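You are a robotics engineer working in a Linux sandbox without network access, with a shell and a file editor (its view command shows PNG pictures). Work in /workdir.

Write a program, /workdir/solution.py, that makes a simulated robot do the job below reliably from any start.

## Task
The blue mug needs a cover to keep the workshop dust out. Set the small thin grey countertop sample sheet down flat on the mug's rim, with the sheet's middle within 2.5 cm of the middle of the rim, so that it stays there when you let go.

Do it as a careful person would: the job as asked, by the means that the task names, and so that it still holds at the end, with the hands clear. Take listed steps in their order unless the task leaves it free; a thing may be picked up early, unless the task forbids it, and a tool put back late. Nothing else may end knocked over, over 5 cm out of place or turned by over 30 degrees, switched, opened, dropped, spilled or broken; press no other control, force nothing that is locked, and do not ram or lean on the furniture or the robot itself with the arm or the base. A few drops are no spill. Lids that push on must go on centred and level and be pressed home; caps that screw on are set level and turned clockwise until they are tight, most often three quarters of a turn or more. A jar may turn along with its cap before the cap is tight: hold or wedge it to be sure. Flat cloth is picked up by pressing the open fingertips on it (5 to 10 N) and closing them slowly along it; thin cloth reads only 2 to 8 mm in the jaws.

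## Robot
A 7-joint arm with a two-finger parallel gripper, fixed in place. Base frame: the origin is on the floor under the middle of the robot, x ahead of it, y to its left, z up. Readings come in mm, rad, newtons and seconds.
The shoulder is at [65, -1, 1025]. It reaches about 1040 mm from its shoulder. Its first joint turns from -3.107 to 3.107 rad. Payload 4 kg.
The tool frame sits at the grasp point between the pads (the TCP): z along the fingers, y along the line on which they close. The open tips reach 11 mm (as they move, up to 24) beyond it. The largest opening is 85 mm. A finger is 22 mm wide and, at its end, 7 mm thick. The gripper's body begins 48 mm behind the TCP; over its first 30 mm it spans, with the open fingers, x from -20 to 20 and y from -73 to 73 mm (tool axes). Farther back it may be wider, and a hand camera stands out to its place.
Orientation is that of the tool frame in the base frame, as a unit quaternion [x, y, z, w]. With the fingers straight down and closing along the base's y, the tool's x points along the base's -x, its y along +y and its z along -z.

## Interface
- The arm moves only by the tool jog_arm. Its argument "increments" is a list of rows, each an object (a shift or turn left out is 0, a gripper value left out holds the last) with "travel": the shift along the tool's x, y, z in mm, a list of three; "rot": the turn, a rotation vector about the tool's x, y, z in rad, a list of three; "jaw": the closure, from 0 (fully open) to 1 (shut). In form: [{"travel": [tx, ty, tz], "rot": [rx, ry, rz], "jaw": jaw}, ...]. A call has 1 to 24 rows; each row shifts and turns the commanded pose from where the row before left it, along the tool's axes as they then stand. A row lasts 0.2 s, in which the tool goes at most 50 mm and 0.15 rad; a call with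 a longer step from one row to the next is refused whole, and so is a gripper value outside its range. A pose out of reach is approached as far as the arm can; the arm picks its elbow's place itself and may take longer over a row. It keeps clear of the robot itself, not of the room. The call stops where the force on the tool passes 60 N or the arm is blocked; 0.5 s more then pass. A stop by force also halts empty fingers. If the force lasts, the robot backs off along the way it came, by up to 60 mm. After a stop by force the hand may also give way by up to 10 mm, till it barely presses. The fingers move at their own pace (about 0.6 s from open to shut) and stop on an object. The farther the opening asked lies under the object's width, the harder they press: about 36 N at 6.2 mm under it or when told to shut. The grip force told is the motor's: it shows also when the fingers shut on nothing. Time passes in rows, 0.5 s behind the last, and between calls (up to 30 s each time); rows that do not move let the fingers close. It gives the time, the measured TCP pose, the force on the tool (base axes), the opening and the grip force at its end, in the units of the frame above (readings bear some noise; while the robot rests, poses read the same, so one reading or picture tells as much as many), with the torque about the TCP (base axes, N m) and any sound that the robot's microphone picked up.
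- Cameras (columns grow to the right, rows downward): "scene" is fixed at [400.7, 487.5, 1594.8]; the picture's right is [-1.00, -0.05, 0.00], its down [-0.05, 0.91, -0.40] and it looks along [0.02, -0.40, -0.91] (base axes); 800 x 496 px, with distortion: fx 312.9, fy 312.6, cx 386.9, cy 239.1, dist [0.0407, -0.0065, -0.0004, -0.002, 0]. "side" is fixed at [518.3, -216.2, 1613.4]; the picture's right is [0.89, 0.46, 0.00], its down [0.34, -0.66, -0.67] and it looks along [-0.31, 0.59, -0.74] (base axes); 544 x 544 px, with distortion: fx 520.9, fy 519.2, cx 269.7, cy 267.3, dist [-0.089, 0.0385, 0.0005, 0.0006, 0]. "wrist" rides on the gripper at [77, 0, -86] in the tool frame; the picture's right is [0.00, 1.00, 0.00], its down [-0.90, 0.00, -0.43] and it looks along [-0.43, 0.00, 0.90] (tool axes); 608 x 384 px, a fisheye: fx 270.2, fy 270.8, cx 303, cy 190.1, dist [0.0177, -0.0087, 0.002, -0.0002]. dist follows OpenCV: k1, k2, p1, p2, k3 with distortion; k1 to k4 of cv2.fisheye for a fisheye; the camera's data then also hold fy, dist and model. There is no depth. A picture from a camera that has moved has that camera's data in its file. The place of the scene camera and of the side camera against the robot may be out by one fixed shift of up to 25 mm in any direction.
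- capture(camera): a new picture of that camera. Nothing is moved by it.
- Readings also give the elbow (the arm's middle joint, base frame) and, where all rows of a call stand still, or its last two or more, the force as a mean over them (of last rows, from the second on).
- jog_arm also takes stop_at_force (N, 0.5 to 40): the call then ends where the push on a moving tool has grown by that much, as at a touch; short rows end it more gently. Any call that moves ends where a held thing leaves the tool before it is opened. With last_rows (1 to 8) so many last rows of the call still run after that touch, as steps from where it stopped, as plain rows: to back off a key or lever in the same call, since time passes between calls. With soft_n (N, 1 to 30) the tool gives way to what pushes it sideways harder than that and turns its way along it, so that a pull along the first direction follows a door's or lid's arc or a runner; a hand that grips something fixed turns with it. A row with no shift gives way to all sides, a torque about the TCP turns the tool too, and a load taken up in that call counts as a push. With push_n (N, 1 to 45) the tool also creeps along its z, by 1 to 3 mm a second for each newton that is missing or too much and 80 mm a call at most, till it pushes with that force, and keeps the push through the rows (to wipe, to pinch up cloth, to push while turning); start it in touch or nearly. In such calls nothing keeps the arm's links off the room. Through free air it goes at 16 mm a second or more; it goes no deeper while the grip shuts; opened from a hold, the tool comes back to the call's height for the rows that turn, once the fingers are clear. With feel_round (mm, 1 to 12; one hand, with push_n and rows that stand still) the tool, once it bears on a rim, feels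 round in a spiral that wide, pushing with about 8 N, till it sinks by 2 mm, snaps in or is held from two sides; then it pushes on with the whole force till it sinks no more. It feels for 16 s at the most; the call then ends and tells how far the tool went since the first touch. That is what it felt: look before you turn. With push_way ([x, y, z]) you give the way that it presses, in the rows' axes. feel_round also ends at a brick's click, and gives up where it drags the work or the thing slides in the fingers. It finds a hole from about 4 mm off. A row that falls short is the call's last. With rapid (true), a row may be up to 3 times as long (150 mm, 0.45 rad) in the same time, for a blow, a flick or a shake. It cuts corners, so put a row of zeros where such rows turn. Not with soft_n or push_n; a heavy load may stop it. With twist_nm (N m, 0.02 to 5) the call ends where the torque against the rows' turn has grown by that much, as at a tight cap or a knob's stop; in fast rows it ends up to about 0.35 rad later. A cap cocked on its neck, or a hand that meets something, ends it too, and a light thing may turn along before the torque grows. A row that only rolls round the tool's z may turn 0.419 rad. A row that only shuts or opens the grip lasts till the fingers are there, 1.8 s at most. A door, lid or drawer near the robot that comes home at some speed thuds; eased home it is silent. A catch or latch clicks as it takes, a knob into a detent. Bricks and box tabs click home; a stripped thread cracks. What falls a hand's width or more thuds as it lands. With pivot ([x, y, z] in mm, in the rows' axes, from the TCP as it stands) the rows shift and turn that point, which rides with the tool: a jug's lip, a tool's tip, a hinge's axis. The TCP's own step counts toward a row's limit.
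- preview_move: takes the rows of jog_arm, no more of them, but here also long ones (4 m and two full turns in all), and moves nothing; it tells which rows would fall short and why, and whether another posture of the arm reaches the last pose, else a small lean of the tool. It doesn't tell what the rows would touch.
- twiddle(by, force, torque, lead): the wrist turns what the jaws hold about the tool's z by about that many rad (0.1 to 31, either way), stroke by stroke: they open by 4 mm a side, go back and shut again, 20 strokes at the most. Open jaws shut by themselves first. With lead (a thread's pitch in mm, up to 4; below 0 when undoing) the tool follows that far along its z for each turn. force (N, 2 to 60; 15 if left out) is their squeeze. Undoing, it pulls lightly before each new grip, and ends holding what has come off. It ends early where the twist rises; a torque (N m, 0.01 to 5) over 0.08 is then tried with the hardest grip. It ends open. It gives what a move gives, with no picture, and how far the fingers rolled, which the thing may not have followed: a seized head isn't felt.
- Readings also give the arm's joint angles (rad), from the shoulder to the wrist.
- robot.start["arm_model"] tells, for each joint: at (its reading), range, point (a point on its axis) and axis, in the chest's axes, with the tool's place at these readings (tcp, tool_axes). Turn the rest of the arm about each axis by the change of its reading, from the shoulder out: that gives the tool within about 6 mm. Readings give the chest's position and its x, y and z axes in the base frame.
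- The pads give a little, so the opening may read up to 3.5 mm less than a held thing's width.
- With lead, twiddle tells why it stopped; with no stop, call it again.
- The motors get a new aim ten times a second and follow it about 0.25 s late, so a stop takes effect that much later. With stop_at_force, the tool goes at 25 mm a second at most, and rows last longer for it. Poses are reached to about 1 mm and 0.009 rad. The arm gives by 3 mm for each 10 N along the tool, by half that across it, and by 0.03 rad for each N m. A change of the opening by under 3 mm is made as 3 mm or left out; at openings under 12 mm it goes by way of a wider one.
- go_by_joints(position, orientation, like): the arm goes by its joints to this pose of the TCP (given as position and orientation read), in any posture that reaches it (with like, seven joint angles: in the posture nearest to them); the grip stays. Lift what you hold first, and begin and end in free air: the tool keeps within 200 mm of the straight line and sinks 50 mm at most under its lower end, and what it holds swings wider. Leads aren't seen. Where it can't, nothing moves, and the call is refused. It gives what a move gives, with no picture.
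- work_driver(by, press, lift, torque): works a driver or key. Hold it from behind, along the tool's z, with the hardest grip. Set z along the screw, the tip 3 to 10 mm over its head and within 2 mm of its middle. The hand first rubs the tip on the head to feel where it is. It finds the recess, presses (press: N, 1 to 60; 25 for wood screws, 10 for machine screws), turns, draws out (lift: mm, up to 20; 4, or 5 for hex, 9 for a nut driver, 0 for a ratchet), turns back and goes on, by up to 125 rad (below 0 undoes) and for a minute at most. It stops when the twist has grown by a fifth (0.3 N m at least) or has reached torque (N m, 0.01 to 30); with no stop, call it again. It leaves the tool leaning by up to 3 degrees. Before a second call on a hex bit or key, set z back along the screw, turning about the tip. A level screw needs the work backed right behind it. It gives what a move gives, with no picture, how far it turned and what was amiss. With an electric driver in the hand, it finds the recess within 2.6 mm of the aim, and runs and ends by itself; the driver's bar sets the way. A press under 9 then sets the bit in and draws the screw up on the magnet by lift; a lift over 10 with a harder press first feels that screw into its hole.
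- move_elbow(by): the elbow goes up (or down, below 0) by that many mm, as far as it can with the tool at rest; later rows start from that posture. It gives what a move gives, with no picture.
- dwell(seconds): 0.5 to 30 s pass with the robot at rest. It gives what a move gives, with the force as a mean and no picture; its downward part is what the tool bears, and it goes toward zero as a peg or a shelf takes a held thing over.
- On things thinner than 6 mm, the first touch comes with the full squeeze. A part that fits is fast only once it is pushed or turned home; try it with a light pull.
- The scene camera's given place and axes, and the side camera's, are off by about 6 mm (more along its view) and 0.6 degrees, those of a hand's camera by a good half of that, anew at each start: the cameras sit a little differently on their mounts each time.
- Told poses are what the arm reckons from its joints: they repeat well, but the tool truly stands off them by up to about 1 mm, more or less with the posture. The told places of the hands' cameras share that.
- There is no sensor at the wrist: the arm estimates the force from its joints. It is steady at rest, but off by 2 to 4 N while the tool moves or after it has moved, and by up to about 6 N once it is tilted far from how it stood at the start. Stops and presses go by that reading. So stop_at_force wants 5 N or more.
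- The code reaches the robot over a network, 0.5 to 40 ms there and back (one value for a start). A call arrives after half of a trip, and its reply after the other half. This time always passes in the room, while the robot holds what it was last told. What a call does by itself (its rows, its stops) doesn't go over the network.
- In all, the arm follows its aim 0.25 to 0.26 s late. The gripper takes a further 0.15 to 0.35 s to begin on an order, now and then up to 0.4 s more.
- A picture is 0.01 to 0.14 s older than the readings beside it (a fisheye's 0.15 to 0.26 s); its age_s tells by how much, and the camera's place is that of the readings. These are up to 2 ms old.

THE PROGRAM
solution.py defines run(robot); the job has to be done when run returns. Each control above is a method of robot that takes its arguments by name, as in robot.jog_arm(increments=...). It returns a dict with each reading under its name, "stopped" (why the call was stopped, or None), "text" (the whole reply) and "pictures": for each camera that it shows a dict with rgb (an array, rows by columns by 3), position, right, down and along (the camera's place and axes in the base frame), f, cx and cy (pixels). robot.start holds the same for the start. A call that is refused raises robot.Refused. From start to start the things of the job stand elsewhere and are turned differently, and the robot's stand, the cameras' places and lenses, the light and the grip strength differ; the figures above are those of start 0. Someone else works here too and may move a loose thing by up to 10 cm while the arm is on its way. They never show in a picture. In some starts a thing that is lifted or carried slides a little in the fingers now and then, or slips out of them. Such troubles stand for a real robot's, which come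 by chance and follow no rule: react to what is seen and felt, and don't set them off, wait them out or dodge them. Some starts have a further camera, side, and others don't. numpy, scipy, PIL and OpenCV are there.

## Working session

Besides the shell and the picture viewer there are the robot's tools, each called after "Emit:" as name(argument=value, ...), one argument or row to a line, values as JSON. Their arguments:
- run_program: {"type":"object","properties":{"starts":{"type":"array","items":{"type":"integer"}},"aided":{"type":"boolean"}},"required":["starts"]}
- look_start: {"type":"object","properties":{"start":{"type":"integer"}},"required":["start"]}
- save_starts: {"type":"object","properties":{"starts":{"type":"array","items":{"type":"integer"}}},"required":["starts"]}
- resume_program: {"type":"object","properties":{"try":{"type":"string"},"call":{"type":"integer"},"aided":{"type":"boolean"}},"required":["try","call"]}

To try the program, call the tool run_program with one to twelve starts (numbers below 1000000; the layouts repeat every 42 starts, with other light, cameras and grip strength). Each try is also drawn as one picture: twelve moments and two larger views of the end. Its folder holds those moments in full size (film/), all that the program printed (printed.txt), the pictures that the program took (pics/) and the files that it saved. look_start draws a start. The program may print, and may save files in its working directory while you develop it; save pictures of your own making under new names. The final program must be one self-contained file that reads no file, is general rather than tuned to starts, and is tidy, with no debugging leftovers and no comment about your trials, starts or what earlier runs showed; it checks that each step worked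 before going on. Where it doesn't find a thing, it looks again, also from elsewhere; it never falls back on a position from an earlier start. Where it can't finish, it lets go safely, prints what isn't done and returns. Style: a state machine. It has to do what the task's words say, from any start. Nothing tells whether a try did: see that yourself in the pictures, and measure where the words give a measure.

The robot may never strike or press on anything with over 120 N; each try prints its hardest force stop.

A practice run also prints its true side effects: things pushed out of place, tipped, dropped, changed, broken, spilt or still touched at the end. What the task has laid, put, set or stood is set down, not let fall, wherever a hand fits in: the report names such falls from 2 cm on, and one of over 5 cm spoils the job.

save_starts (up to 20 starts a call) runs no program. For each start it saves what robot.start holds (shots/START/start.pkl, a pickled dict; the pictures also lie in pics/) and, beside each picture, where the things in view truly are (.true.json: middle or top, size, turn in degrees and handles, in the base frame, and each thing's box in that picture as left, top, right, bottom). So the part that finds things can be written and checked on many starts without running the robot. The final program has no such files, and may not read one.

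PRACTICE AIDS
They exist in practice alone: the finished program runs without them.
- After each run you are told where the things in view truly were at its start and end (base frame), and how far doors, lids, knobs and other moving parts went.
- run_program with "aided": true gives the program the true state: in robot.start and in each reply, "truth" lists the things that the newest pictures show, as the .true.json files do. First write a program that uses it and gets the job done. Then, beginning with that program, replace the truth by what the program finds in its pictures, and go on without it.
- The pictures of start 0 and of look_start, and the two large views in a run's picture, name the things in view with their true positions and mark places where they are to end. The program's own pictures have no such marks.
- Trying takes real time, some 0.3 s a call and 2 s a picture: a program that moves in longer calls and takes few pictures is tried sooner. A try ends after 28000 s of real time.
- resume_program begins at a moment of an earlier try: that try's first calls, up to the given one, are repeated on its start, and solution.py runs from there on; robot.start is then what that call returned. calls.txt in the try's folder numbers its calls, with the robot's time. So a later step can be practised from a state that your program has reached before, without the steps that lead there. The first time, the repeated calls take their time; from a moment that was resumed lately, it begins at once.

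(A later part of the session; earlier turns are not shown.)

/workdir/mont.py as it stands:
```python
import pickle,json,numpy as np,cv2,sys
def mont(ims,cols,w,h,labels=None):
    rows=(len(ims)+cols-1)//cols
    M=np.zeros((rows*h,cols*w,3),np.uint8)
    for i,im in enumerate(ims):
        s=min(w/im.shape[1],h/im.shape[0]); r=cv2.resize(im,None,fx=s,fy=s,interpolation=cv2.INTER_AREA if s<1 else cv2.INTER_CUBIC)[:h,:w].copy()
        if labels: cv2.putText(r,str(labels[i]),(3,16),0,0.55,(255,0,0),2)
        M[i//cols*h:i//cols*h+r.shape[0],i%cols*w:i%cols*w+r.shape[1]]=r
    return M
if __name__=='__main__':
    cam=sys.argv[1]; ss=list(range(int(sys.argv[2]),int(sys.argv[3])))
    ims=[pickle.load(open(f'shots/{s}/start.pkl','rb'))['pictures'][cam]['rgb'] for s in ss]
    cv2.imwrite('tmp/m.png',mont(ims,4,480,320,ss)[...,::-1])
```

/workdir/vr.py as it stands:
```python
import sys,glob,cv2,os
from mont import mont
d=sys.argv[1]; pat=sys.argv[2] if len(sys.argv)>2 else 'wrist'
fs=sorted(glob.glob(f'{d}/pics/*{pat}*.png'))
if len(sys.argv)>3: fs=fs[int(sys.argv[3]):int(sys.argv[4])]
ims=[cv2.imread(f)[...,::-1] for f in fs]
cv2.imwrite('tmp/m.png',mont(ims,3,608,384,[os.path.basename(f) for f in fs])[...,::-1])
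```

Emit:
run_program(
  starts=[1,3,0],
  aided=true,
)

```text
start 1: the program ran to its end; ended at 71 s after 46 calls; force stops 0; side effects: none; picture: runs/005_start1/film.png
truly, at the start (base frame, mm): countertop sample middle [551.0, 237.0, 891.0], turned -45.0 degrees; mug middle [377.0, 306.0, 936.0], turned -74.0 degrees
truly, at the end (base frame, mm): countertop sample middle [551.0, 237.0, 891.0], turned -45.0 degrees; mug middle [377.0, 306.0, 936.0], turned -74.0 degrees; cut list middle [502.0, 542.0, 889.0], its own corners [[378.0, 554.0, 889.0], [581.0, 446.0, 889.0], [626.0, 530.0, 889.0], [423.0, 638.0, 889.0]], 100% lying open
, 0.029] F [2.2, 0.2, -1.9] w 48.1 gf 0.1 stop None j [1.393, 1.234, 2.238, 1.838, -1.107, 2.042, -3.063] []
[{'name': 'countertop sample', 'centre': [551.0, 237.0, 891.0], 'size': [95.0, 52.0, 4.0], 'yaw': -45.0, 'tilt': 0, 'foot_top_z': [889.0, 893.0]}, {'name': 'mug', 'centre': [377.0, 306.0, 936.0], 'size': [116.0, 78.0, 95.0], 'yaw': -74.0, 'tilt': 0, 'foot_top_z': [889.0, 984.0], 'handles': [[392.0, 254.0, 944.0]]}, {'name': 'cut list', 'centre': [502.0, 542.0, 889.0], 'corners': [[626.0, 530.0, 889.0], [423.0, 638.0, 889.0], [378.0, 554.0, 889.0], [581.0, 446.0, 889.0]], 'top_z': 890.0, 'own_corners': [[378.0, 554.0, 889.0], [581.0, 446.0, 889.0], [626.0, 530.0, 889.0], [423.0, 638.0, 889.0]], 'lies_open': 1.0}]
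dwell t 69.1 p [384.1, 227.4, 996.3] q [0.288, 0.956, 0.038, 0.029] F [2.3, 0.4, -2.1] w 48.1 gf 0.0 stop None j [1.393, 1.232, 2.238, 1.838, -1.107, 2.042, -3.063] []
jaw 0.300 t 70.4 p [384.1, 227.5, 996.3] q [0.288, 0.956, 0.038, 0.029] F [2.3, 0.6, -1.9] w 60.1 gf 0.0 stop None j [1.393, 1.234, 2.238, 1.838, -1.107, 2.042, -3.063] []
[{'name': 'countertop sample', 'centre': [551.0, 237.0, 891.0], 'size': [95.0, 52.0, 4.0], 'yaw': -45.0, 'tilt': 0, 'foot_top_z': [889.0, 893.0]}, {'name': 'mug', 'centre': [377.0, 306.0, 936.0], 'size': [116.0, 78.0, 95.0], 'yaw': -74.0, 'tilt': 0, 'foot_top_z': [889.0, 984.0], 'handles': [[392.0, 254.0, 944.0]]}, {'name': 'cut list', 'centre': [502.0, 542.0, 889.0], 'corners': [[626.0, 530.0, 889.0], [423.0, 638.0, 889.0], [378.0, 554.0, 889.0], [581.0, 446.0, 889.0]], 'top_z': 890.0, 'own_corners': [[378.0, 554.0, 889.0], [581.0, 446.0, 889.0], [626.0, 530.0, 889.0], [423.0, 638.0, 889.0]], 'lies_open': 1.0}]
move [ 384.1  227.5 1096.3] t 71.2 p [384.2, 226.4, 1006.7] q [0.284, 0.958, 0.038, 0.029] F [1.2, 0.0, -2.2] w 60.1 gf 0.0 stop None j [1.391, 1.211, 2.244, 1.815, -1.093, 2.049, -3.061] []
[{'name': 'countertop sample', 'centre': [551.0, 237.0, 891.0], 'size': [95.0, 52.0, 4.0], 'yaw': -45.0, 'tilt': 0, 'foot_top_z': [889.0, 893.0]}, {'name': 'mug', 'centre': [377.0, 306.0, 936.0], 'size': [116.0, 78.0, 95.0], 'yaw': -74.0, 'tilt': 0, 'foot_top_z': [889.0, 984.0], 'handles': [[392.0, 254.0, 944.0]]}, {'name': 'cut list', 'centre': [502.0, 542.0, 889.0], 'corners': [[626.0, 530.0, 889.0], [423.0, 638.0, 889.0], [378.0, 554.0, 889.0], [581.0, 446.0, 889.0]], 'top_z': 890.0, 'own_corners': [[378.0, 554.0, 889.0], [581.0, 446.0, 889.0], [626.0, 530.0, 889.0], [423.0, 638.0, 889.0]], 'lies_open': 1.0}]

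start 3: the program ran to its end; ended at 29 s after 36 calls; force stops 0; side effects: none; picture: runs/005_start3/film.png
truly, at the start (base frame, mm): countertop sample middle [470.0, 393.0, 891.0], turned -45.0 degrees; mug middle [282.0, 635.0, 936.0], turned 46.0 degrees
truly, at the end (base frame, mm): countertop sample middle [530.0, 367.0, 891.0], turned -45.0 degrees; mug middle [282.0, 635.0, 936.0], turned 46.0 degrees; cut list middle [502.0, 613.0, 889.0], its own corners [[378.0, 625.0, 889.0], [581.0, 517.0, 889.0], [626.0, 601.0, 889.0], [423.0, 708.0, 889.0]], 100% lying open
truly, parts that move: island near top drawer slides from 0 (shut) to 420 (open) mm: 0 at the start, 0 to 0 on the way, 0 at the end; island near middle drawer slides from 0 (shut) to 420 (open) mm: 0 at the start, 0 to 0 on the way, 0 at the end
25, 0.0, -0.003] F [-1.4, 0.5, 1.6] w 48.4 gf 0.1 stop None j [1.312, 0.96, 0.325, 0.476, -0.272, 1.724, 1.194] []
[{'name': 'countertop sample', 'centre': [530.0, 367.0, 891.0], 'size': [95.0, 52.0, 4.0], 'yaw': -45.0, 'tilt': 0, 'foot_top_z': [889.0, 893.0]}, {'name': 'mug', 'centre': [282.0, 635.0, 936.0], 'size': [116.0, 78.0, 95.0], 'yaw': 46.0, 'tilt': 0, 'foot_top_z': [889.0, 984.0], 'handles': [[320.0, 674.0, 944.0]]}, {'name': 'cut list', 'centre': [502.0, 613.0, 889.0], 'corners': [[626.0, 601.0, 889.0], [423.0, 708.0, 889.0], [378.0, 625.0, 889.0], [581.0, 517.0, 889.0]], 'top_z': 890.0, 'own_corners': [[378.0, 625.0, 889.0], [581.0, 517.0, 889.0], [626.0, 601.0, 889.0], [423.0, 708.0, 889.0]], 'lies_open': 1.0}]
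dwell t 26.9 p [269.1, 621.8, 1001.5] q [0.381, 0.925, 0.0, -0.003] F [-1.3, 0.6, 1.7] w 48.4 gf 0.1 stop None j [1.312, 0.96, 0.325, 0.478, -0.272, 1.724, 1.194] []
jaw 0.300 t 28.0 p [269.0, 622.0, 1002.8] q [0.385, 0.923, 0.0, -0.003] F [-0.7, -1.6, 2.6] w 59.2 gf 0.0 stop None j [1.312, 0.96, 0.325, 0.473, -0.274, 1.728, 1.185] []
[{'name': 'countertop sample', 'centre': [530.0, 367.0, 891.0], 'size': [95.0, 52.0, 4.0], 'yaw': -45.0, 'tilt': 0, 'foot_top_z': [889.0, 893.0]}, {'name': 'mug', 'centre': [282.0, 635.0, 936.0], 'size': [116.0, 78.0, 95.0], 'yaw': 46.0, 'tilt': 0, 'foot_top_z': [889.0, 984.0], 'handles': [[320.0, 674.0, 944.0]]}, {'name': 'cut list', 'centre': [502.0, 613.0, 889.0], 'corners': [[626.0, 601.0, 889.0], [423.0, 708.0, 889.0], [378.0, 625.0, 889.0], [581.0, 517.0, 889.0]], 'top_z': 890.0, 'own_corners': [[378.0, 625.0, 889.0], [581.0, 517.0, 889.0], [626.0, 601.0, 889.0], [423.0, 708.0, 889.0]], 'lies_open': 1.0}]
move [ 269.   622.  1102.8] t 29.2 p [268.8, 621.8, 1047.2] q [0.385, 0.923, 0.0, -0.003] F [-1.3, -1.2, -0.6] w 59.2 gf 0.1 stop None j [1.251, 1.073, 0.311, 0.058, -0.307, 2.012, 1.115] []
[{'name': 'countertop sample', 'centre': [530.0, 367.0, 891.0], 'size': [95.0, 52.0, 4.0], 'yaw': -45.0, 'tilt': 0, 'foot_top_z': [889.0, 893.0]}, {'name': 'mug', 'centre': [282.0, 635.0, 936.0], 'size': [116.0, 78.0, 95.0], 'yaw': 46.0, 'tilt': 0, 'foot_top_z': [889.0, 984.0], 'handles': [[320.0, 674.0, 944.0]]}, {'name': 'cut list', 'centre': [502.0, 613.0, 889.0], 'corners': [[626.0, 601.0, 889.0], [423.0, 708.0, 889.0], [378.0, 625.0, 889.0], [581.0, 517.0, 889.0]], 'top_z': 890.0, 'own_corners': [[378.0, 625.0, 889.0], [581.0, 517.0, 889.0], [626.0, 601.0, 889.0], [423.0, 708.0, 889.0]], 'lies_open': 1.0}]

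start 0: the program ran to its end; ended at 28 s after 33 calls; force stops 0; side effects: none; picture: runs/005_start0/film.png
truly, at the start (base frame, mm): countertop sample middle [486.0, 111.0, 891.0], turned -45.0 degrees; mug middle [256.0, 522.0, 936.0], turned 129.0 degrees
truly, at the end (base frame, mm): countertop sample middle [268.0, 507.0, 986.0], turned -45.0 degrees; mug middle [256.0, 522.0, 936.0], turned 129.0 degrees; cut list middle [537.0, 577.0, 889.0], its own corners [[413.0, 589.0, 889.0], [616.0, 481.0, 889.0], [661.0, 565.0, 889.0], [458.0, 673.0, 889.0]], 100% lying open
lies on the row's line, as far along as the tool got j [1.367, 0.616, 0.358, 1.152, -0.204, 1.412, 1.323] []
[{'name': 'countertop sample', 'centre': [268.0, 507.0, 986.0], 'size': [95.0, 52.0, 4.0], 'yaw': -45.0, 'tilt': 0, 'foot_top_z': [984.0, 988.0]}, {'name': 'mug', 'centre': [256.0, 522.0, 936.0], 'size': [116.0, 78.0, 95.0], 'yaw': 129.0, 'tilt': 0, 'foot_top_z': [889.0, 984.0], 'handles': [[222.0, 563.0, 944.0]]}, {'name': 'cut list', 'centre': [537.0, 577.0, 889.0], 'corners': [[661.0, 565.0, 889.0], [458.0, 673.0, 889.0], [413.0, 589.0, 889.0], [616.0, 481.0, 889.0]], 'top_z': 890.0, 'own_corners': [[413.0, 589.0, 889.0], [616.0, 481.0, 889.0], [661.0, 565.0, 889.0], [458.0, 673.0, 889.0]], 'lies_open': 1.0}]
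dwell t 25.8 p [267.8, 507.5, 1005.6] q [0.381, 0.924, -0.001, 0.0] F [-0.7, -1.8, 1.8] w 52.0 gf 17.9 stop None j [1.367, 0.616, 0.358, 1.152, -0.204, 1.412, 1.323] []
jaw 0.300 t 26.9 p [267.8, 507.5, 1005.6] q [0.381, 0.924, -0.001, 0.0] F [-0.5, -1.6, 1.6] w 59.1 gf 0.0 stop None j [1.367, 0.614, 0.358, 1.152, -0.204, 1.412, 1.323] []
[{'name': 'countertop sample', 'centre': [268.0, 507.0, 986.0], 'size': [95.0, 52.0, 4.0], 'yaw': -45.0, 'tilt': 0, 'foot_top_z': [984.0, 988.0]}, {'name': 'mug', 'centre': [256.0, 522.0, 936.0], 'size': [116.0, 78.0, 95.0], 'yaw': 129.0, 'tilt': 0, 'foot_top_z': [889.0, 984.0], 'handles': [[222.0, 563.0, 944.0]]}, {'name': 'cut list', 'centre': [537.0, 577.0, 889.0], 'corners': [[661.0, 565.0, 889.0], [458.0, 673.0, 889.0], [413.0, 589.0, 889.0], [616.0, 481.0, 889.0]], 'top_z': 890.0, 'own_corners': [[413.0, 589.0, 889.0], [616.0, 481.0, 889.0], [661.0, 565.0, 889.0], [458.0, 673.0, 889.0]], 'lies_open': 1.0}]
move [ 267.8  507.5 1105.6] t 28.1 p [267.6, 507.6, 1105.3] q [0.382, 0.924, -0.001, 0.001] F [0.6, 0.4, -0.3] w 59.1 gf 0.1 stop None j [1.325, 0.604, 0.337, 0.845, -0.19, 1.719, 1.286] []
[{'name': 'countertop sample', 'centre': [268.0, 507.0, 986.0], 'size': [95.0, 52.0, 4.0], 'yaw': -45.0, 'tilt': 0, 'foot_top_z': [984.0, 988.0]}, {'name': 'mug', 'centre': [256.0, 522.0, 936.0], 'size': [116.0, 78.0, 95.0], 'yaw': 129.0, 'tilt': 0, 'foot_top_z': [889.0, 984.0], 'handles': [[222.0, 563.0, 944.0]]}, {'name': 'cut list', 'centre': [537.0, 577.0, 889.0], 'corners': [[661.0, 565.0, 889.0], [458.0, 673.0, 889.0], [413.0, 589.0, 889.0], [616.0, 481.0, 889.0]], 'top_z': 890.0, 'own_corners': [[413.0, 589.0, 889.0], [616.0, 481.0, 889.0], [661.0, 565.0, 889.0], [458.0, 673.0, 889.0]], 'lies_open': 1.0}]
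```

```bash
cd /workdir && for s in 1 3 0; do echo == $s; grep -E "^(move|jaw|dwell)|allow" runs/005_start$s/printed.txt | cut -c1-260; done
```

```text
== 1
move [ 551.  237. 1100.] t 4.1 p [478.7, 116.6, 1138.4] q [0.233, 0.972, -0.003, 0.003] F [1.6, -0.2, -2.5] w 85.3 gf 0.0 stop None j [1.023, 0.827, 1.941, 1.248, -0.885, 2.051, -3.065] []
move [ 551.  237. 1000.] t 5.3 p [481.0, 119.3, 1130.6] q [0.239, 0.971, 0.003, 0.002] F [-1.1, -0.8, -2.2] w 65.9 gf 0.1 stop None j [1.018, 0.848, 1.951, 1.267, -0.913, 2.053, -3.061] []
move [551. 237. 925.] t 6.1 p [487.2, 129.2, 1109.7] q [0.251, 0.968, 0.001, 0.006] F [-0.3, 0.4, -2.2] w 65.9 gf 0.1 stop None j [1.023, 0.92, 1.993, 1.309, -0.972, 2.053, -3.067] []
move [551. 237. 895.] t 20.4 p [501.4, 159.4, 1028.2] q [0.281, 0.959, 0.008, 0.018] F [1.0, -0.2, -1.3] w 65.9 gf 0.0 stop None j [1.042, 1.148, 2.077, 1.48, -1.171, 2.042, -3.068] []
joints allow a turn about the tool's z of: [0.0, -6.283]
dwell t 21.5 p [501.4, 159.4, 1028.3] q [0.281, 0.959, 0.008, 0.018] F [0.8, -0.3, -1.2] w 65.9 gf 0.0 stop None j [1.042, 1.148, 2.077, 1.48, -1.171, 2.042, -3.068] []
move [ 501.4  159.4 1032.3] t 22.2 p [501.4, 159.4, 1028.3] q [0.281, 0.959, 0.008, 0.018] F [1.0, -0.1, -1.5] w 65.9 gf 0.0 stop None j [1.042, 1.148, 2.077, 1.48, -1.171, 2.042, -3.068] []
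dwell t 23.2 p [501.4, 159.4, 1028.3] q [0.281, 0.959, 0.008, 0.018] F [1.1, -0.1, -1.2] w 65.9 gf 0.1 stop None j [1.042, 1.148, 2.077, 1.48, -1.171, 2.042, -3.068] []
jaw 0.430 t 24.4 p [501.4, 159.4, 1028.3] q [0.281, 0.959, 0.008, 0.018] F [1.0, -0.3, -1.2] w 48.1 gf 0.0 stop None j [1.042, 1.148, 2.077, 1.48, -1.171, 2.042, -3.068] []
joints allow a turn about the tool's z of: [0.0, -6.283]
move [ 501.4  159.4 1048.3] t 25.3 p [500.6, 158.5, 1037.3] q [0.277, 0.961, 0.01, 0.022] F [0.1, 1.1, -3.7] w 48.1 gf 0.1 stop None j [1.047, 1.131, 2.086, 1.471, -1.162, 2.044, -3.061] []
move [ 551.  237. 1040.] t 26.1 p [500.6, 158.5, 1037.2] q [0.277, 0.961, 0.01, 0.022] F [0.1, 1.0, -3.6] w 48.1 gf 0.1 stop None j [1.047, 1.131, 2.086, 1.471, -1.162, 2.044, -3.061] []
move [ 371.8  324.3 1040. ] t 26.9 p [497.4, 161.5, 1036.1] q [0.277, 0.961, 0.01, 0.022] F [-0.9, -1.2, -2.0] w 48.1 gf 0.0 stop None j [1.058, 1.134, 2.089, 1.482, -1.159, 2.044, -3.063] []
move [ 371.8  324.3 1015. ] t 28.7 p [494.3, 163.3, 1035.1] q [0.278, 0.96, 0.01, 0.022] F [0.6, -1.8, -1.8] w 48.1 gf 0.0 stop None j [1.068, 1.136, 2.093, 1.492, -1.155, 2.042, -3.061] []
move [ 371.8  324.3 1002. ] t 68.0 p [384.1, 227.5, 996.2] q [0.288, 0.956, 0.038, 0.029] F [2.2, 0.2, -1.9] w 48.1 gf 0.1 stop None j [1.393, 1.234, 2.238, 1.838, -1.107, 2.042, -3.063] []
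dwell t 69.1 p [384.1, 227.4, 996.3] q [0.288, 0.956, 0.038, 0.029] F [2.3, 0.4, -2.1] w 48.1 gf 0.0 stop None j [1.393, 1.232, 2.238, 1.838, -1.107, 2.042, -3.063] []
jaw 0.300 t 70.4 p [384.1, 227.5, 996.3] q [0.288, 0.956, 0.038, 0.029] F [2.3, 0.6, -1.9] w 60.1 gf 0.0 stop None j [1.393, 1.234, 2.238, 1.838, -1.107, 2.042, -3.063] []
move [ 384.1  227.5 1096.3] t 71.2 p [384.2, 226.4, 1006.7] q [0.284, 0.958, 0.038, 0.029] F [1.2, 0.0, -2.2] w 60.1 gf 0.0 stop None j [1.391, 1.211, 2.244, 1.815, -1.093, 2.049, -3.061] []
== 3
move [ 470.  393. 1100.] t 3.3 p [469.5, 392.8, 1100.3] q [0.384, 0.923, 0.0, -0.001] F [-1.7, -1.9, -0.3] w 85.2 gf 0.0 stop None j [0.897, 0.665, 0.36, 0.752, -0.223, 1.754, 1.702] []
move [ 470.  393. 1000.] t 5.2 p [470.4, 392.9, 1000.1] q [0.381, 0.925, 0.001, 0.002] F [-2.5, -1.0, -0.4] w 66.4 gf 0.0 stop None j [0.922, 0.661, 0.326, 1.08, -0.197, 1.424, 1.728] []
move [470. 393. 925.] t 6.1 p [470.7, 392.8, 925.1] q [0.385, 0.923, -0.002, 0.001] F [-0.1, -1.1, 0.9] w 66.4 gf 0.1 stop None j [0.934, 0.719, 0.33, 1.227, -0.225, 1.232, 1.745] []
move [529. 366. 925.] t 8.0 p [528.8, 366.6, 924.0] q [0.38, 0.925, -0.001, -0.004] F [-0.7, -2.7, 0.0] w 66.0 gf 0.0 stop None j [0.817, 0.791, 0.342, 1.091, -0.255, 1.306, 1.861] []
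move [529. 366. 895.] t 11.9 p [529.0, 366.8, 906.4] q [0.38, 0.925, 0.003, 0.001] F [-1.4, -2.1, 2.0] w 66.4 gf 0.4 stop stopped in row 12: the force on the tool changed by as much as was asked; the commanded pose now lies on the row's line, as far along as t
joints allow a turn about the tool's z of: [5.411, -1.745]
dwell t 12.9 p [529.1, 366.7, 906.5] q [0.38, 0.925, 0.003, 0.001] F [-1.3, -2.2, 1.7] w 66.4 gf 0.3 stop None j [0.82, 0.794, 0.333, 1.14, -0.251, 1.237, 1.861] []
move [529.1 366.7 910.5] t 13.6 p [529.0, 366.8, 910.7] q [0.38, 0.925, 0.003, 0.001] F [-1.4, -2.2, -1.1] w 66.4 gf 0.1 stop None j [0.82, 0.791, 0.333, 1.134, -0.25, 1.248, 1.859] []
dwell t 14.6 p [528.9, 366.7, 910.5] q [0.38, 0.925, 0.003, 0.001] F [-1.3, -2.2, -0.9] w 66.4 gf 0.1 stop None j [0.82, 0.791, 0.333, 1.134, -0.25, 1.248, 1.859] []
jaw 0.430 t 15.9 p [529.4, 366.9, 913.8] q [0.385, 0.923, 0.003, 0.001] F [-2.5, -2.0, 3.8] w 48.4 gf 1.0 stop None j [0.82, 0.789, 0.337, 1.127, -0.25, 1.257, 1.85] []
joints allow a turn about the tool's z of: [5.411, -1.745]
move [529.4 366.9 933.8] t 16.9 p [528.7, 366.5, 930.0] q [0.384, 0.923, 0.003, 0.001] F [-2.0, 0.2, -0.3] w 48.4 gf 0.1 stop None j [0.819, 0.773, 0.333, 1.103, -0.241, 1.295, 1.843] []
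move [ 529.  366. 1040.] t 18.0 p [529.4, 365.9, 1040.5] q [0.381, 0.925, 0.002, 0.001] F [-0.8, 0.0, -0.9] w 48.4 gf 0.1 stop None j [0.782, 0.73, 0.314, 0.819, -0.208, 1.613, 1.808] []
move [ 268.8  621.3 1040. ] t 20.7 p [269.1, 622.2, 1040.1] q [0.385, 0.923, -0.002, -0.001] F [-0.7, -2.0, -0.7] w 48.4 gf 0.1 stop None j [1.26, 1.054, 0.271, 0.127, -0.258, 1.969, 1.126] []
move [ 268.8  621.3 1015. ] t 22.6 p [268.4, 621.0, 1015.8] q [0.381, 0.925, 0.0, 0.002] F [-1.6, -2.4, 0.3] w 48.4 gf 0.1 stop None j [1.3, 0.967, 0.278, 0.41, -0.229, 1.777, 1.173] []
move [ 268.8  621.3 1002. ] t 25.9 p [269.1, 621.8, 1001.7] q [0.381, 0.925, 0.0, -0.003] F [-1.4, 0.5, 1.6] w 48.4 gf 0.1 stop None j [1.312, 0.96, 0.325, 0.476, -0.272, 1.724, 1.194] []
dwell t 26.9 p [269.1, 621.8, 1001.5] q [0.381, 0.925, 0.0, -0.003] F [-1.3, 0.6, 1.7] w 48.4 gf 0.1 stop None j [1.312, 0.96, 0.325, 0.478, -0.272, 1.724, 1.194] []
jaw 0.300 t 28.0 p [269.0, 622.0, 1002.8] q [0.385, 0.923, 0.0, -0.003] F [-0.7, -1.6, 2.6] w 59.2 gf 0.0 stop None j [1.312, 0.96, 0.325, 0.473, -0.274, 1.728, 1.185] []
move [ 269.   622.  1102.8] t 29.2 p [268.8, 621.8, 1047.2] q [0.385, 0.923, 0.0, -0.003] F [-1.3, -1.2, -0.6] w 59.2 gf 0.1 stop None j [1.251, 1.073, 0.311, 0.058, -0.307, 2.012, 1.115] []
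== 0
move [ 486.  111. 1100.] t 3.5 p [485.3, 111.5, 1099.1] q [0.38, 0.925, 0.001, -0.001] F [0.1, 0.7, 2.2] w 85.2 gf 0.1 stop None j [0.625, 0.321, 0.546, 1.337, -0.169, 1.531, 2.267] []
move [ 486.  111. 1000.] t 5.4 p [486.8, 109.7, 1001.5] q [0.385, 0.923, -0.002, 0.002] F [0.6, -0.6, 2.7] w 66.4 gf 0.0 stop None j [0.639, 0.375, 0.55, 1.587, -0.199, 1.236, 2.295] []
move [486. 111. 925.] t 6.3 p [486.1, 110.8, 923.9] q [0.386, 0.923, 0.001, -0.004] F [-0.5, 1.6, 2.4] w 66.0 gf 0.1 stop None j [0.592, 0.463, 0.492, 1.726, -0.255, 1.023, 2.342] []
move [486. 111. 895.] t 10.3 p [486.4, 111.7, 906.7] q [0.38, 0.925, 0.0, 0.002] F [-0.7, -0.7, 2.6] w 66.4 gf 0.2 stop stopped in row 12: the force on the tool changed by as much as was asked; the commanded pose now lies on the row's line, as far along as the
joints allow a turn about the tool's z of: [6.283, -1.92]
dwell t 11.3 p [486.3, 111.9, 906.7] q [0.38, 0.925, 0.0, 0.001] F [-0.6, -0.8, 2.6] w 66.4 gf 0.4 stop None j [0.607, 0.487, 0.508, 1.758, -0.276, 0.969, 2.37] []
move [486.3 111.9 910.7] t 12.1 p [485.5, 111.7, 910.3] q [0.38, 0.925, -0.001, 0.0] F [0.9, -1.3, 2.5] w 66.0 gf 0.0 stop None j [0.607, 0.48, 0.508, 1.752, -0.271, 0.979, 2.367] []
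dwell t 13.1 p [485.7, 111.8, 910.5] q [0.38, 0.925, -0.001, 0.001] F [0.7, -1.5, 2.6] w 66.4 gf 0.0 stop None j [0.609, 0.48, 0.508, 1.752, -0.272, 0.979, 2.365] []
jaw 0.430 t 14.2 p [485.7, 111.8, 910.5] q [0.38, 0.925, -0.001, 0.001] F [1.0, -1.3, 2.7] w 52.0 gf 18.1 stop None j [0.609, 0.48, 0.508, 1.752, -0.272, 0.979, 2.367] []
joints allow a turn about the tool's z of: [6.283, -1.92]
move [485.7 111.8 930.5] t 15.3 p [486.2, 111.5, 930.1] q [0.38, 0.925, -0.001, 0.001] F [0.4, 2.2, 0.0] w 52.0 gf 17.4 stop None j [0.613, 0.452, 0.511, 1.721, -0.25, 1.031, 2.346] []
move [ 486.  111. 1040.] t 17.2 p [485.6, 110.3, 1039.6] q [0.384, 0.923, -0.001, 0.0] F [0.5, -0.3, 2.0] w 52.0 gf 17.3 stop None j [0.637, 0.346, 0.55, 1.499, -0.183, 1.351, 2.279] []
move [ 268.   507.2 1040. ] t 20.1 p [268.1, 508.4, 1041.5] q [0.382, 0.924, 0.002, -0.001] F [0.8, -0.6, 1.0] w 52.0 gf 17.1 stop None j [1.365, 0.599, 0.374, 1.065, -0.209, 1.506, 1.319] []
move [ 268.   507.2 1015. ] t 21.9 p [268.7, 506.6, 1015.6] q [0.386, 0.923, 0.0, 0.001] F [-0.4, 0.0, -0.5] w 52.0 gf 17.5 stop None j [1.365, 0.609, 0.365, 1.131, -0.206, 1.436, 1.316] []
move [ 268.   507.2 1002. ] t 24.8 p [267.7, 507.5, 1005.6] q [0.381, 0.924, -0.001, 0.0] F [-0.7, -1.7, 2.1] w 52.0 gf 17.7 stop stopped in row 12: the force on the tool changed by as much as was asked; the commanded pose now lies on the row's line, as far al
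dwell t 25.8 p [267.8, 507.5, 1005.6] q [0.381, 0.924, -0.001, 0.0] F [-0.7, -1.8, 1.8] w 52.0 gf 17.9 stop None j [1.367, 0.616, 0.358, 1.152, -0.204, 1.412, 1.323] []
jaw 0.300 t 26.9 p [267.8, 507.5, 1005.6] q [0.381, 0.924, -0.001, 0.0] F [-0.5, -1.6, 1.6] w 59.1 gf 0.0 stop None j [1.367, 0.614, 0.358, 1.152, -0.204, 1.412, 1.323] []
move [ 267.8  507.5 1105.6] t 28.1 p [267.6, 507.6, 1105.3] q [0.382, 0.924, -0.001, 0.001] F [0.6, 0.4, -0.3] w 59.1 gf 0.1 stop None j [1.325, 0.604, 0.337, 0.845, -0.19, 1.719, 1.286] []
```

View /workdir/runs/005_start1/film.png

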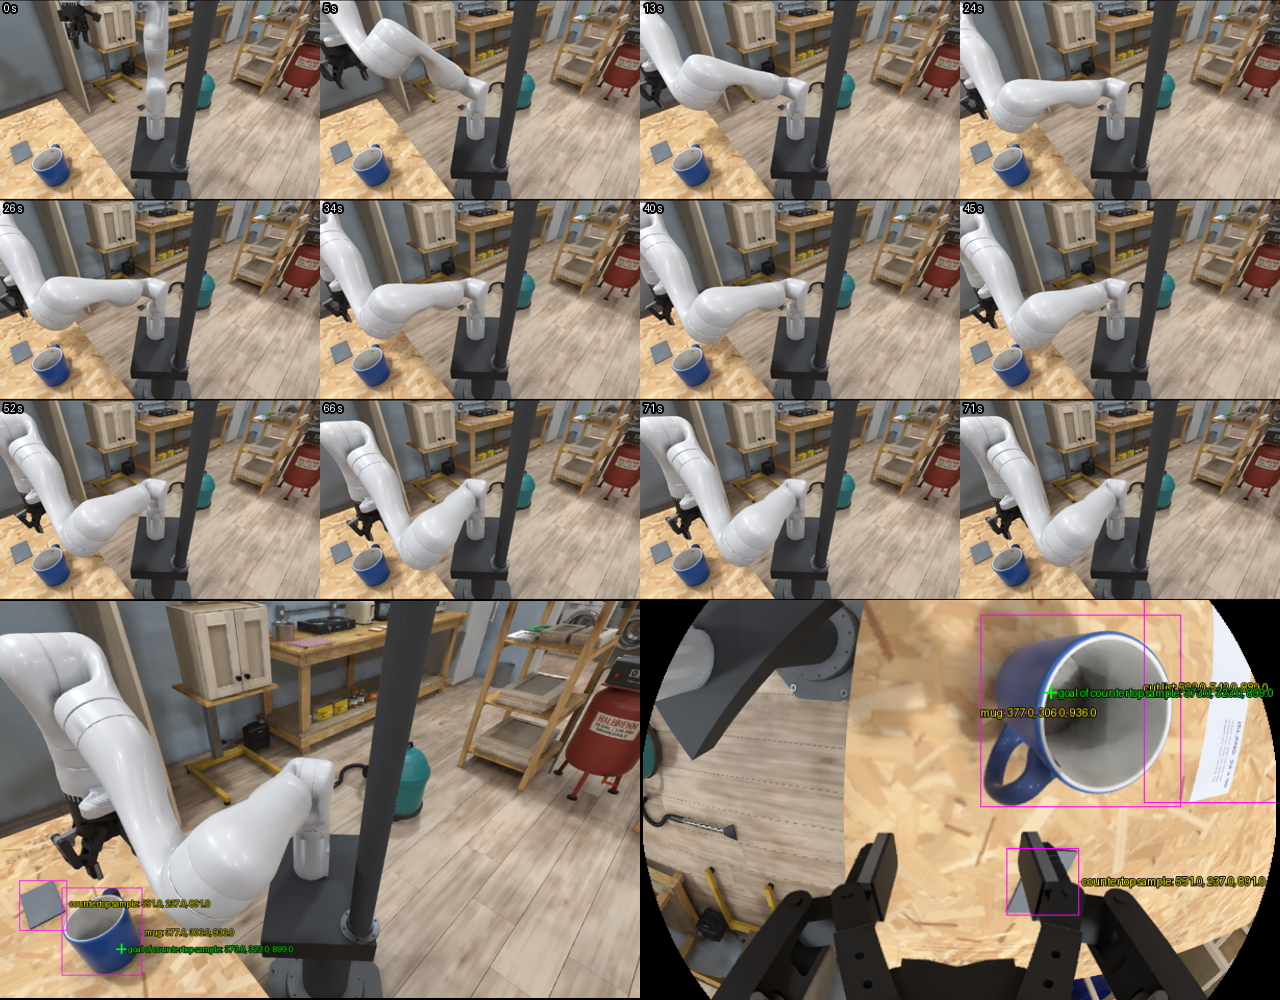

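```bash
cd /workdir && python3 vr.py runs/005_start3 wrist 2 8; cp tmp/m.png tmp/m1.png;  python3 vr.py runs/005_start0 wrist 3 12; grep -E "countertop" runs/005_start3/printed.txt | cut -c1-200; python3 -c "
import pickle
for s in range(60):
    d=pickle.load(open(f'shots/{s}/start.pkl','rb')); print(s,d['position'],d['orientation'],d['joint angles'])
"
```

```text
{'name': 'countertop sample', 'centre': [529.0, 366.0, 891.0], 'size': [95.0, 52.0, 4.0], 'yaw': -45.0, 'tilt': 0, 'foot_top_z': [889.0, 893.0]}
{'name': 'countertop sample', 'centre': [529.0, 366.0, 891.0], 'size': [95.0, 52.0, 4.0], 'yaw': -45.0, 'tilt': 0, 'foot_top_z': [889.0, 893.0]}
[{'name': 'countertop sample', 'centre': [530.0, 367.0, 891.0], 'size': [95.0, 52.0, 4.0], 'yaw': -45.0, 'tilt': 0, 'foot_top_z': [889.0, 893.0]}, {'name': 'mug', 'centre': [282.0, 635.0, 936.0], 'siz
[{'name': 'countertop sample', 'centre': [530.0, 367.0, 891.0], 'size': [95.0, 52.0, 4.0], 'yaw': -45.0, 'tilt': 0, 'foot_top_z': [889.0, 893.0]}, {'name': 'mug', 'centre': [282.0, 635.0, 936.0], 'siz
[{'name': 'countertop sample', 'centre': [530.0, 367.0, 891.0], 'size': [95.0, 52.0, 4.0], 'yaw': -45.0, 'tilt': 0, 'foot_top_z': [889.0, 893.0]}, {'name': 'mug', 'centre': [282.0, 635.0, 936.0], 'siz
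[{'name': 'countertop sample', 'centre': [530.0, 367.0, 891.0], 'size': [95.0, 52.0, 4.0], 'yaw': -45.0, 'tilt': 0, 'foot_top_z': [889.0, 893.0]}, {'name': 'mug', 'centre': [282.0, 635.0, 936.0], 'siz
[{'name': 'countertop sample', 'centre': [530.0, 367.0, 891.0], 'size': [95.0, 52.0, 4.0], 'yaw': -45.0, 'tilt': 0, 'foot_top_z': [889.0, 893.0]}, {'name': 'mug', 'centre': [282.0, 635.0, 936.0], 'siz
[{'name': 'countertop sample', 'centre': [530.0, 367.0, 891.0], 'size': [95.0, 52.0, 4.0], 'yaw': -45.0, 'tilt': 0, 'foot_top_z': [889.0, 893.0]}, {'name': 'mug', 'centre': [282.0, 635.0, 936.0], 'siz
[{'name': 'countertop sample', 'centre': [530.0, 367.0, 891.0], 'size': [95.0, 52.0, 4.0], 'yaw': -45.0, 'tilt': 0, 'foot_top_z': [889.0, 893.0]}, {'name': 'mug', 'centre': [282.0, 635.0, 936.0], 'siz
[{'name': 'countertop sample', 'centre': [530.0, 367.0, 891.0], 'size': [95.0, 52.0, 4.0], 'yaw': -45.0, 'tilt': 0, 'foot_top_z': [889.0, 893.0]}, {'name': 'mug', 'centre': [282.0, 635.0, 936.0], 'siz
0 [148.9, 345.6, 1171.1] [0.0, 1.0, 0.001, 0.001] [1.354, 0.105, 0.045, 1.347, -0.003, 1.688, 1.831]
1 [369.6, -69.9, 1200.8] [0.0, 1.0, 0.0, 0.0] [0.03, 0.016, 0.264, 1.347, -0.005, 1.778, -2.908]
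2 [140.6, 348.5, 1096.7] [-0.001, 1.0, 0.0, 0.0] [1.333, 0.11, -0.005, 1.58, 0.0, 1.454, 1.803]
3 [84.5, 420.8, 1096.6] [0.0, 1.0, -0.001, 0.0] [1.557, 0.26, 0.066, 1.391, -0.017, 1.492, 1.648]
4 [151.4, 344.1, 1181.4] [0.0, 1.0, 0.0, 0.0] [1.398, 0.106, 0.106, 1.312, -0.012, 1.724, 1.847]
5 [313.5, 314.5, 1097.0] [0.0, 1.0, 0.0, 0.0] [0.866, 0.22, -0.03, 1.443, 0.007, 1.478, 2.246]
6 [338.0, 270.7, 1096.9] [0.0, 1.0, 0.0, 0.0] [0.696, 0.183, -0.089, 1.491, 0.016, 1.468, 2.356]
7 [136.8, 350.4, 1189.0] [0.0, 1.0, 0.001, -0.001] [1.349, 0.115, 0.0, 1.278, -0.003, 1.747, 1.791]
8 [83.8, 366.6, 1194.2] [0.0, 1.0, 0.001, 0.0] [1.531, 0.14, 0.037, 1.232, -0.005, 1.768, 1.646]
9 [438.0, -139.8, 1097.2] [0.0, 1.0, 0.0, 0.0] [0.134, 0.234, 0.646, 1.466, -0.14, 1.489, -2.632]
10 [363.8, 96.1, 1218.8] [-0.001, 1.0, 0.0, 0.001] [0.253, 0.037, -0.054, 1.265, 0.003, 1.838, 2.838]
11 [427.2, 156.1, 1177.9] [-0.001, 1.0, 0.0, 0.0] [-0.026, 0.264, -0.611, 1.178, 0.152, 1.745, 2.601]
12 [162.7, 338.9, 1096.9] [0.0, 1.0, 0.0, 0.0] [1.262, 0.101, -0.012, 1.588, 0.002, 1.454, 1.868]
13 [364.8, 93.1, 1140.6] [0.0, 1.0, 0.001, 0.0] [2.089, -0.394, 1.295, 1.574, 0.38, 1.672, 2.367]
14 [112.6, 358.9, 1128.4] [-0.001, 1.0, 0.0, 0.0] [1.412, 0.115, -0.01, 1.471, 0.0, 1.555, 1.721]
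15 [268.7, 262.9, 1148.1] [0.0, 1.0, 0.0, 0.0] [0.883, 0.051, -0.012, 1.478, 0.0, 1.611, 2.246]
16 [455.1, 90.8, 1121.1] [0.0, 1.0, 0.0, 0.001] [-0.522, 0.417, -1.173, 1.344, 0.384, 1.623, 2.546]
17 [-31.3, 375.0, 1170.2] [-0.001, 1.0, 0.001, 0.0] [1.496, 0.201, -0.408, 1.255, 0.08, 1.702, 1.257]
18 [45.1, 373.6, 1097.1] [0.0, 1.0, 0.0, 0.0] [1.59, 0.147, -0.019, 1.534, 0.003, 1.461, 1.532]
19 [174.9, 406.3, 1096.9] [-0.001, 1.0, 0.0, 0.0] [1.316, 0.26, 0.031, 1.389, -0.009, 1.492, 1.859]
20 [437.8, 141.2, 1123.0] [-0.001, 1.0, 0.0, 0.001] [-0.255, 0.316, -0.874, 1.349, 0.241, 1.585, 2.552]
21 [333.2, 316.9, 1204.3] [-0.001, 1.0, 0.0, 0.0] [0.869, 0.276, 0.021, 1.023, -0.005, 1.841, 2.292]
22 [374.4, 39.5, 1162.6] [-0.001, 1.0, 0.001, 0.0] [1.95, -0.419, 1.26, 1.504, 0.403, 1.754, 2.505]
23 [202.8, 316.7, 1129.9] [0.0, 1.0, 0.0, 0.001] [1.14, 0.079, -0.005, 1.508, 0.002, 1.555, 1.997]
24 [432.1, -55.7, 1141.9] [0.0, 1.0, -0.001, 0.001] [0.546, 0.175, 0.869, 1.412, -0.133, 1.614, -2.831]
25 [56.9, 371.5, 1144.7] [-0.001, 1.0, 0.001, 0.0] [1.592, 0.134, 0.019, 1.396, -0.002, 1.609, 1.571]
26 [319.0, 199.5, 1194.2] [0.0, 1.0, 0.0, 0.0] [0.663, 0.042, 0.01, 1.34, 0.0, 1.759, 2.491]
27 [191.7, 324.0, 1141.9] [-0.002, 1.0, 0.0, 0.0] [1.178, 0.084, -0.002, 1.463, 0.0, 1.593, 1.963]
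28 [358.8, 113.7, 1164.4] [-0.001, 1.0, 0.0, 0.0] [2.112, -0.309, 1.347, 1.492, 0.304, 1.712, 2.412]
29 [433.4, 10.5, 1097.5] [0.0, 1.0, 0.0, 0.001] [2.14, -0.62, 1.403, 1.564, 0.614, 1.672, 2.44]
30 [12.0, 375.8, 1187.5] [0.0, 1.0, 0.0, 0.0] [1.365, 0.192, -0.433, 1.21, 0.082, 1.756, 1.365]
31 [188.8, 325.3, 1208.0] [0.0, 1.0, 0.0, 0.0] [1.21, 0.105, 0.024, 1.227, -0.002, 1.81, 1.955]
32 [196.9, 320.5, 1199.7] [-0.001, 1.0, 0.0, 0.0] [1.197, 0.096, 0.038, 1.264, -0.003, 1.782, 1.984]
33 [441.8, -128.3, 1137.4] [0.0, 1.0, 0.0, 0.0] [-0.016, 0.215, 0.414, 1.337, -0.086, 1.609, -2.724]
34 [174.8, 332.7, 1096.9] [0.0, 1.0, 0.0, 0.0] [1.216, 0.096, -0.019, 1.593, 0.002, 1.452, 1.906]
35 [127.7, 410.1, 1124.9] [-0.001, 1.0, 0.0, 0.0] [1.463, 0.241, 0.082, 1.326, -0.021, 1.574, 1.759]
36 [85.8, 366.2, 1168.2] [0.0, 1.0, 0.0, 0.0] [1.501, 0.131, 0.005, 1.326, -0.002, 1.684, 1.648]
37 [357.6, 118.3, 1218.6] [0.0, 1.0, 0.002, 0.001] [2.22, -0.298, 1.396, 1.293, 0.309, 1.883, 2.409]
38 [239.5, 290.3, 1184.9] [-0.001, 1.0, 0.001, 0.0] [1.098, 0.07, 0.096, 1.342, -0.007, 1.728, 2.138]
39 [386.2, 166.9, 1141.4] [0.0, 1.0, 0.0, 0.0] [-0.033, 0.166, -0.614, 1.403, 0.096, 1.602, 2.569]
40 [352.8, 128.6, 1209.4] [0.001, 1.0, 0.0, 0.0] [0.401, 0.035, -0.009, 1.3, 0.002, 1.806, 2.73]
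41 [204.8, 315.6, 1124.2] [-0.002, 1.0, 0.0, 0.001] [1.133, 0.079, -0.005, 1.527, 0.002, 1.536, 2.005]
42 [429.4, 164.1, 1121.3] [-0.001, 1.0, 0.0, 0.001] [-0.089, 0.281, -0.7, 1.356, 0.182, 1.567, 2.55]
43 [90.7, 365.2, 1151.3] [0.0, 1.0, 0.0, 0.0] [1.494, 0.124, 0.014, 1.388, -0.002, 1.628, 1.662]
44 [256.4, 275.3, 1141.3] [0.0, 1.0, 0.001, 0.0] [0.923, 0.056, -0.024, 1.496, 0.002, 1.588, 2.194]
45 [424.1, 177.4, 1189.8] [-0.001, 1.0, 0.0, 0.0] [0.106, 0.271, -0.51, 1.115, 0.134, 1.785, 2.571]
46 [351.5, 295.9, 1097.2] [-0.001, 1.0, 0.0, 0.0] [0.777, 0.246, -0.016, 1.408, 0.003, 1.487, 2.349]
47 [334.4, 172.4, 1161.3] [0.0, 1.0, 0.0, 0.0] [0.37, 0.031, -0.194, 1.459, 0.007, 1.653, 2.576]
48 [290.4, 355.9, 1097.2] [-0.003, 1.0, 0.0, 0.0] [1.004, 0.265, 0.014, 1.382, -0.003, 1.494, 2.157]
49 [338.3, 163.8, 1179.3] [0.002, 1.0, -0.001, -0.001] [0.412, 0.033, -0.122, 1.4, 0.003, 1.71, 2.606]
50 [376.4, -7.7, 1128.1] [0.0, 1.0, -0.001, 0.0] [-1.993, -0.485, -1.26, 1.566, -0.464, 1.717, -2.445]
51 [294.1, 234.6, 1176.6] [-0.001, 1.0, 0.0, 0.0] [0.787, 0.047, 0.005, 1.393, 0.0, 1.702, 2.361]
52 [373.8, -47.2, 1199.2] [0.0, 1.0, -0.001, 0.001] [1.777, -0.464, 1.222, 1.374, 0.463, 1.901, 2.707]
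53 [205.6, 315.0, 1151.0] [-0.001, 1.0, 0.0, -0.001] [1.129, 0.079, -0.003, 1.44, -0.002, 1.625, 2.011]
54 [353.5, 294.2, 1150.7] [-0.001, 1.0, 0.001, 0.0] [0.78, 0.246, -0.003, 1.239, 0.0, 1.656, 2.36]
55 [156.6, 401.2, 1098.0] [0.003, 1.0, 0.0, -0.001] [1.332, 0.239, 0.003, 1.415, -0.003, 1.487, 1.808]
56 [370.5, 66.0, 1192.3] [0.0, 1.0, 0.0, 0.0] [2.059, -0.389, 1.283, 1.398, 0.387, 1.838, 2.452]
57 [448.8, -99.3, 1097.0] [0.0, 1.0, 0.0, 0.0] [0.19, 0.223, 0.576, 1.47, -0.122, 1.485, -2.758]
58 [185.6, 327.4, 1132.7] [0.001, 1.0, 0.001, 0.0] [1.162, 0.087, -0.042, 1.491, 0.003, 1.564, 1.936]
59 [432.2, 157.0, 1199.3] [0.0, 1.0, 0.0, 0.0] [0.065, 0.272, -0.501, 1.08, 0.134, 1.819, 2.625]
```

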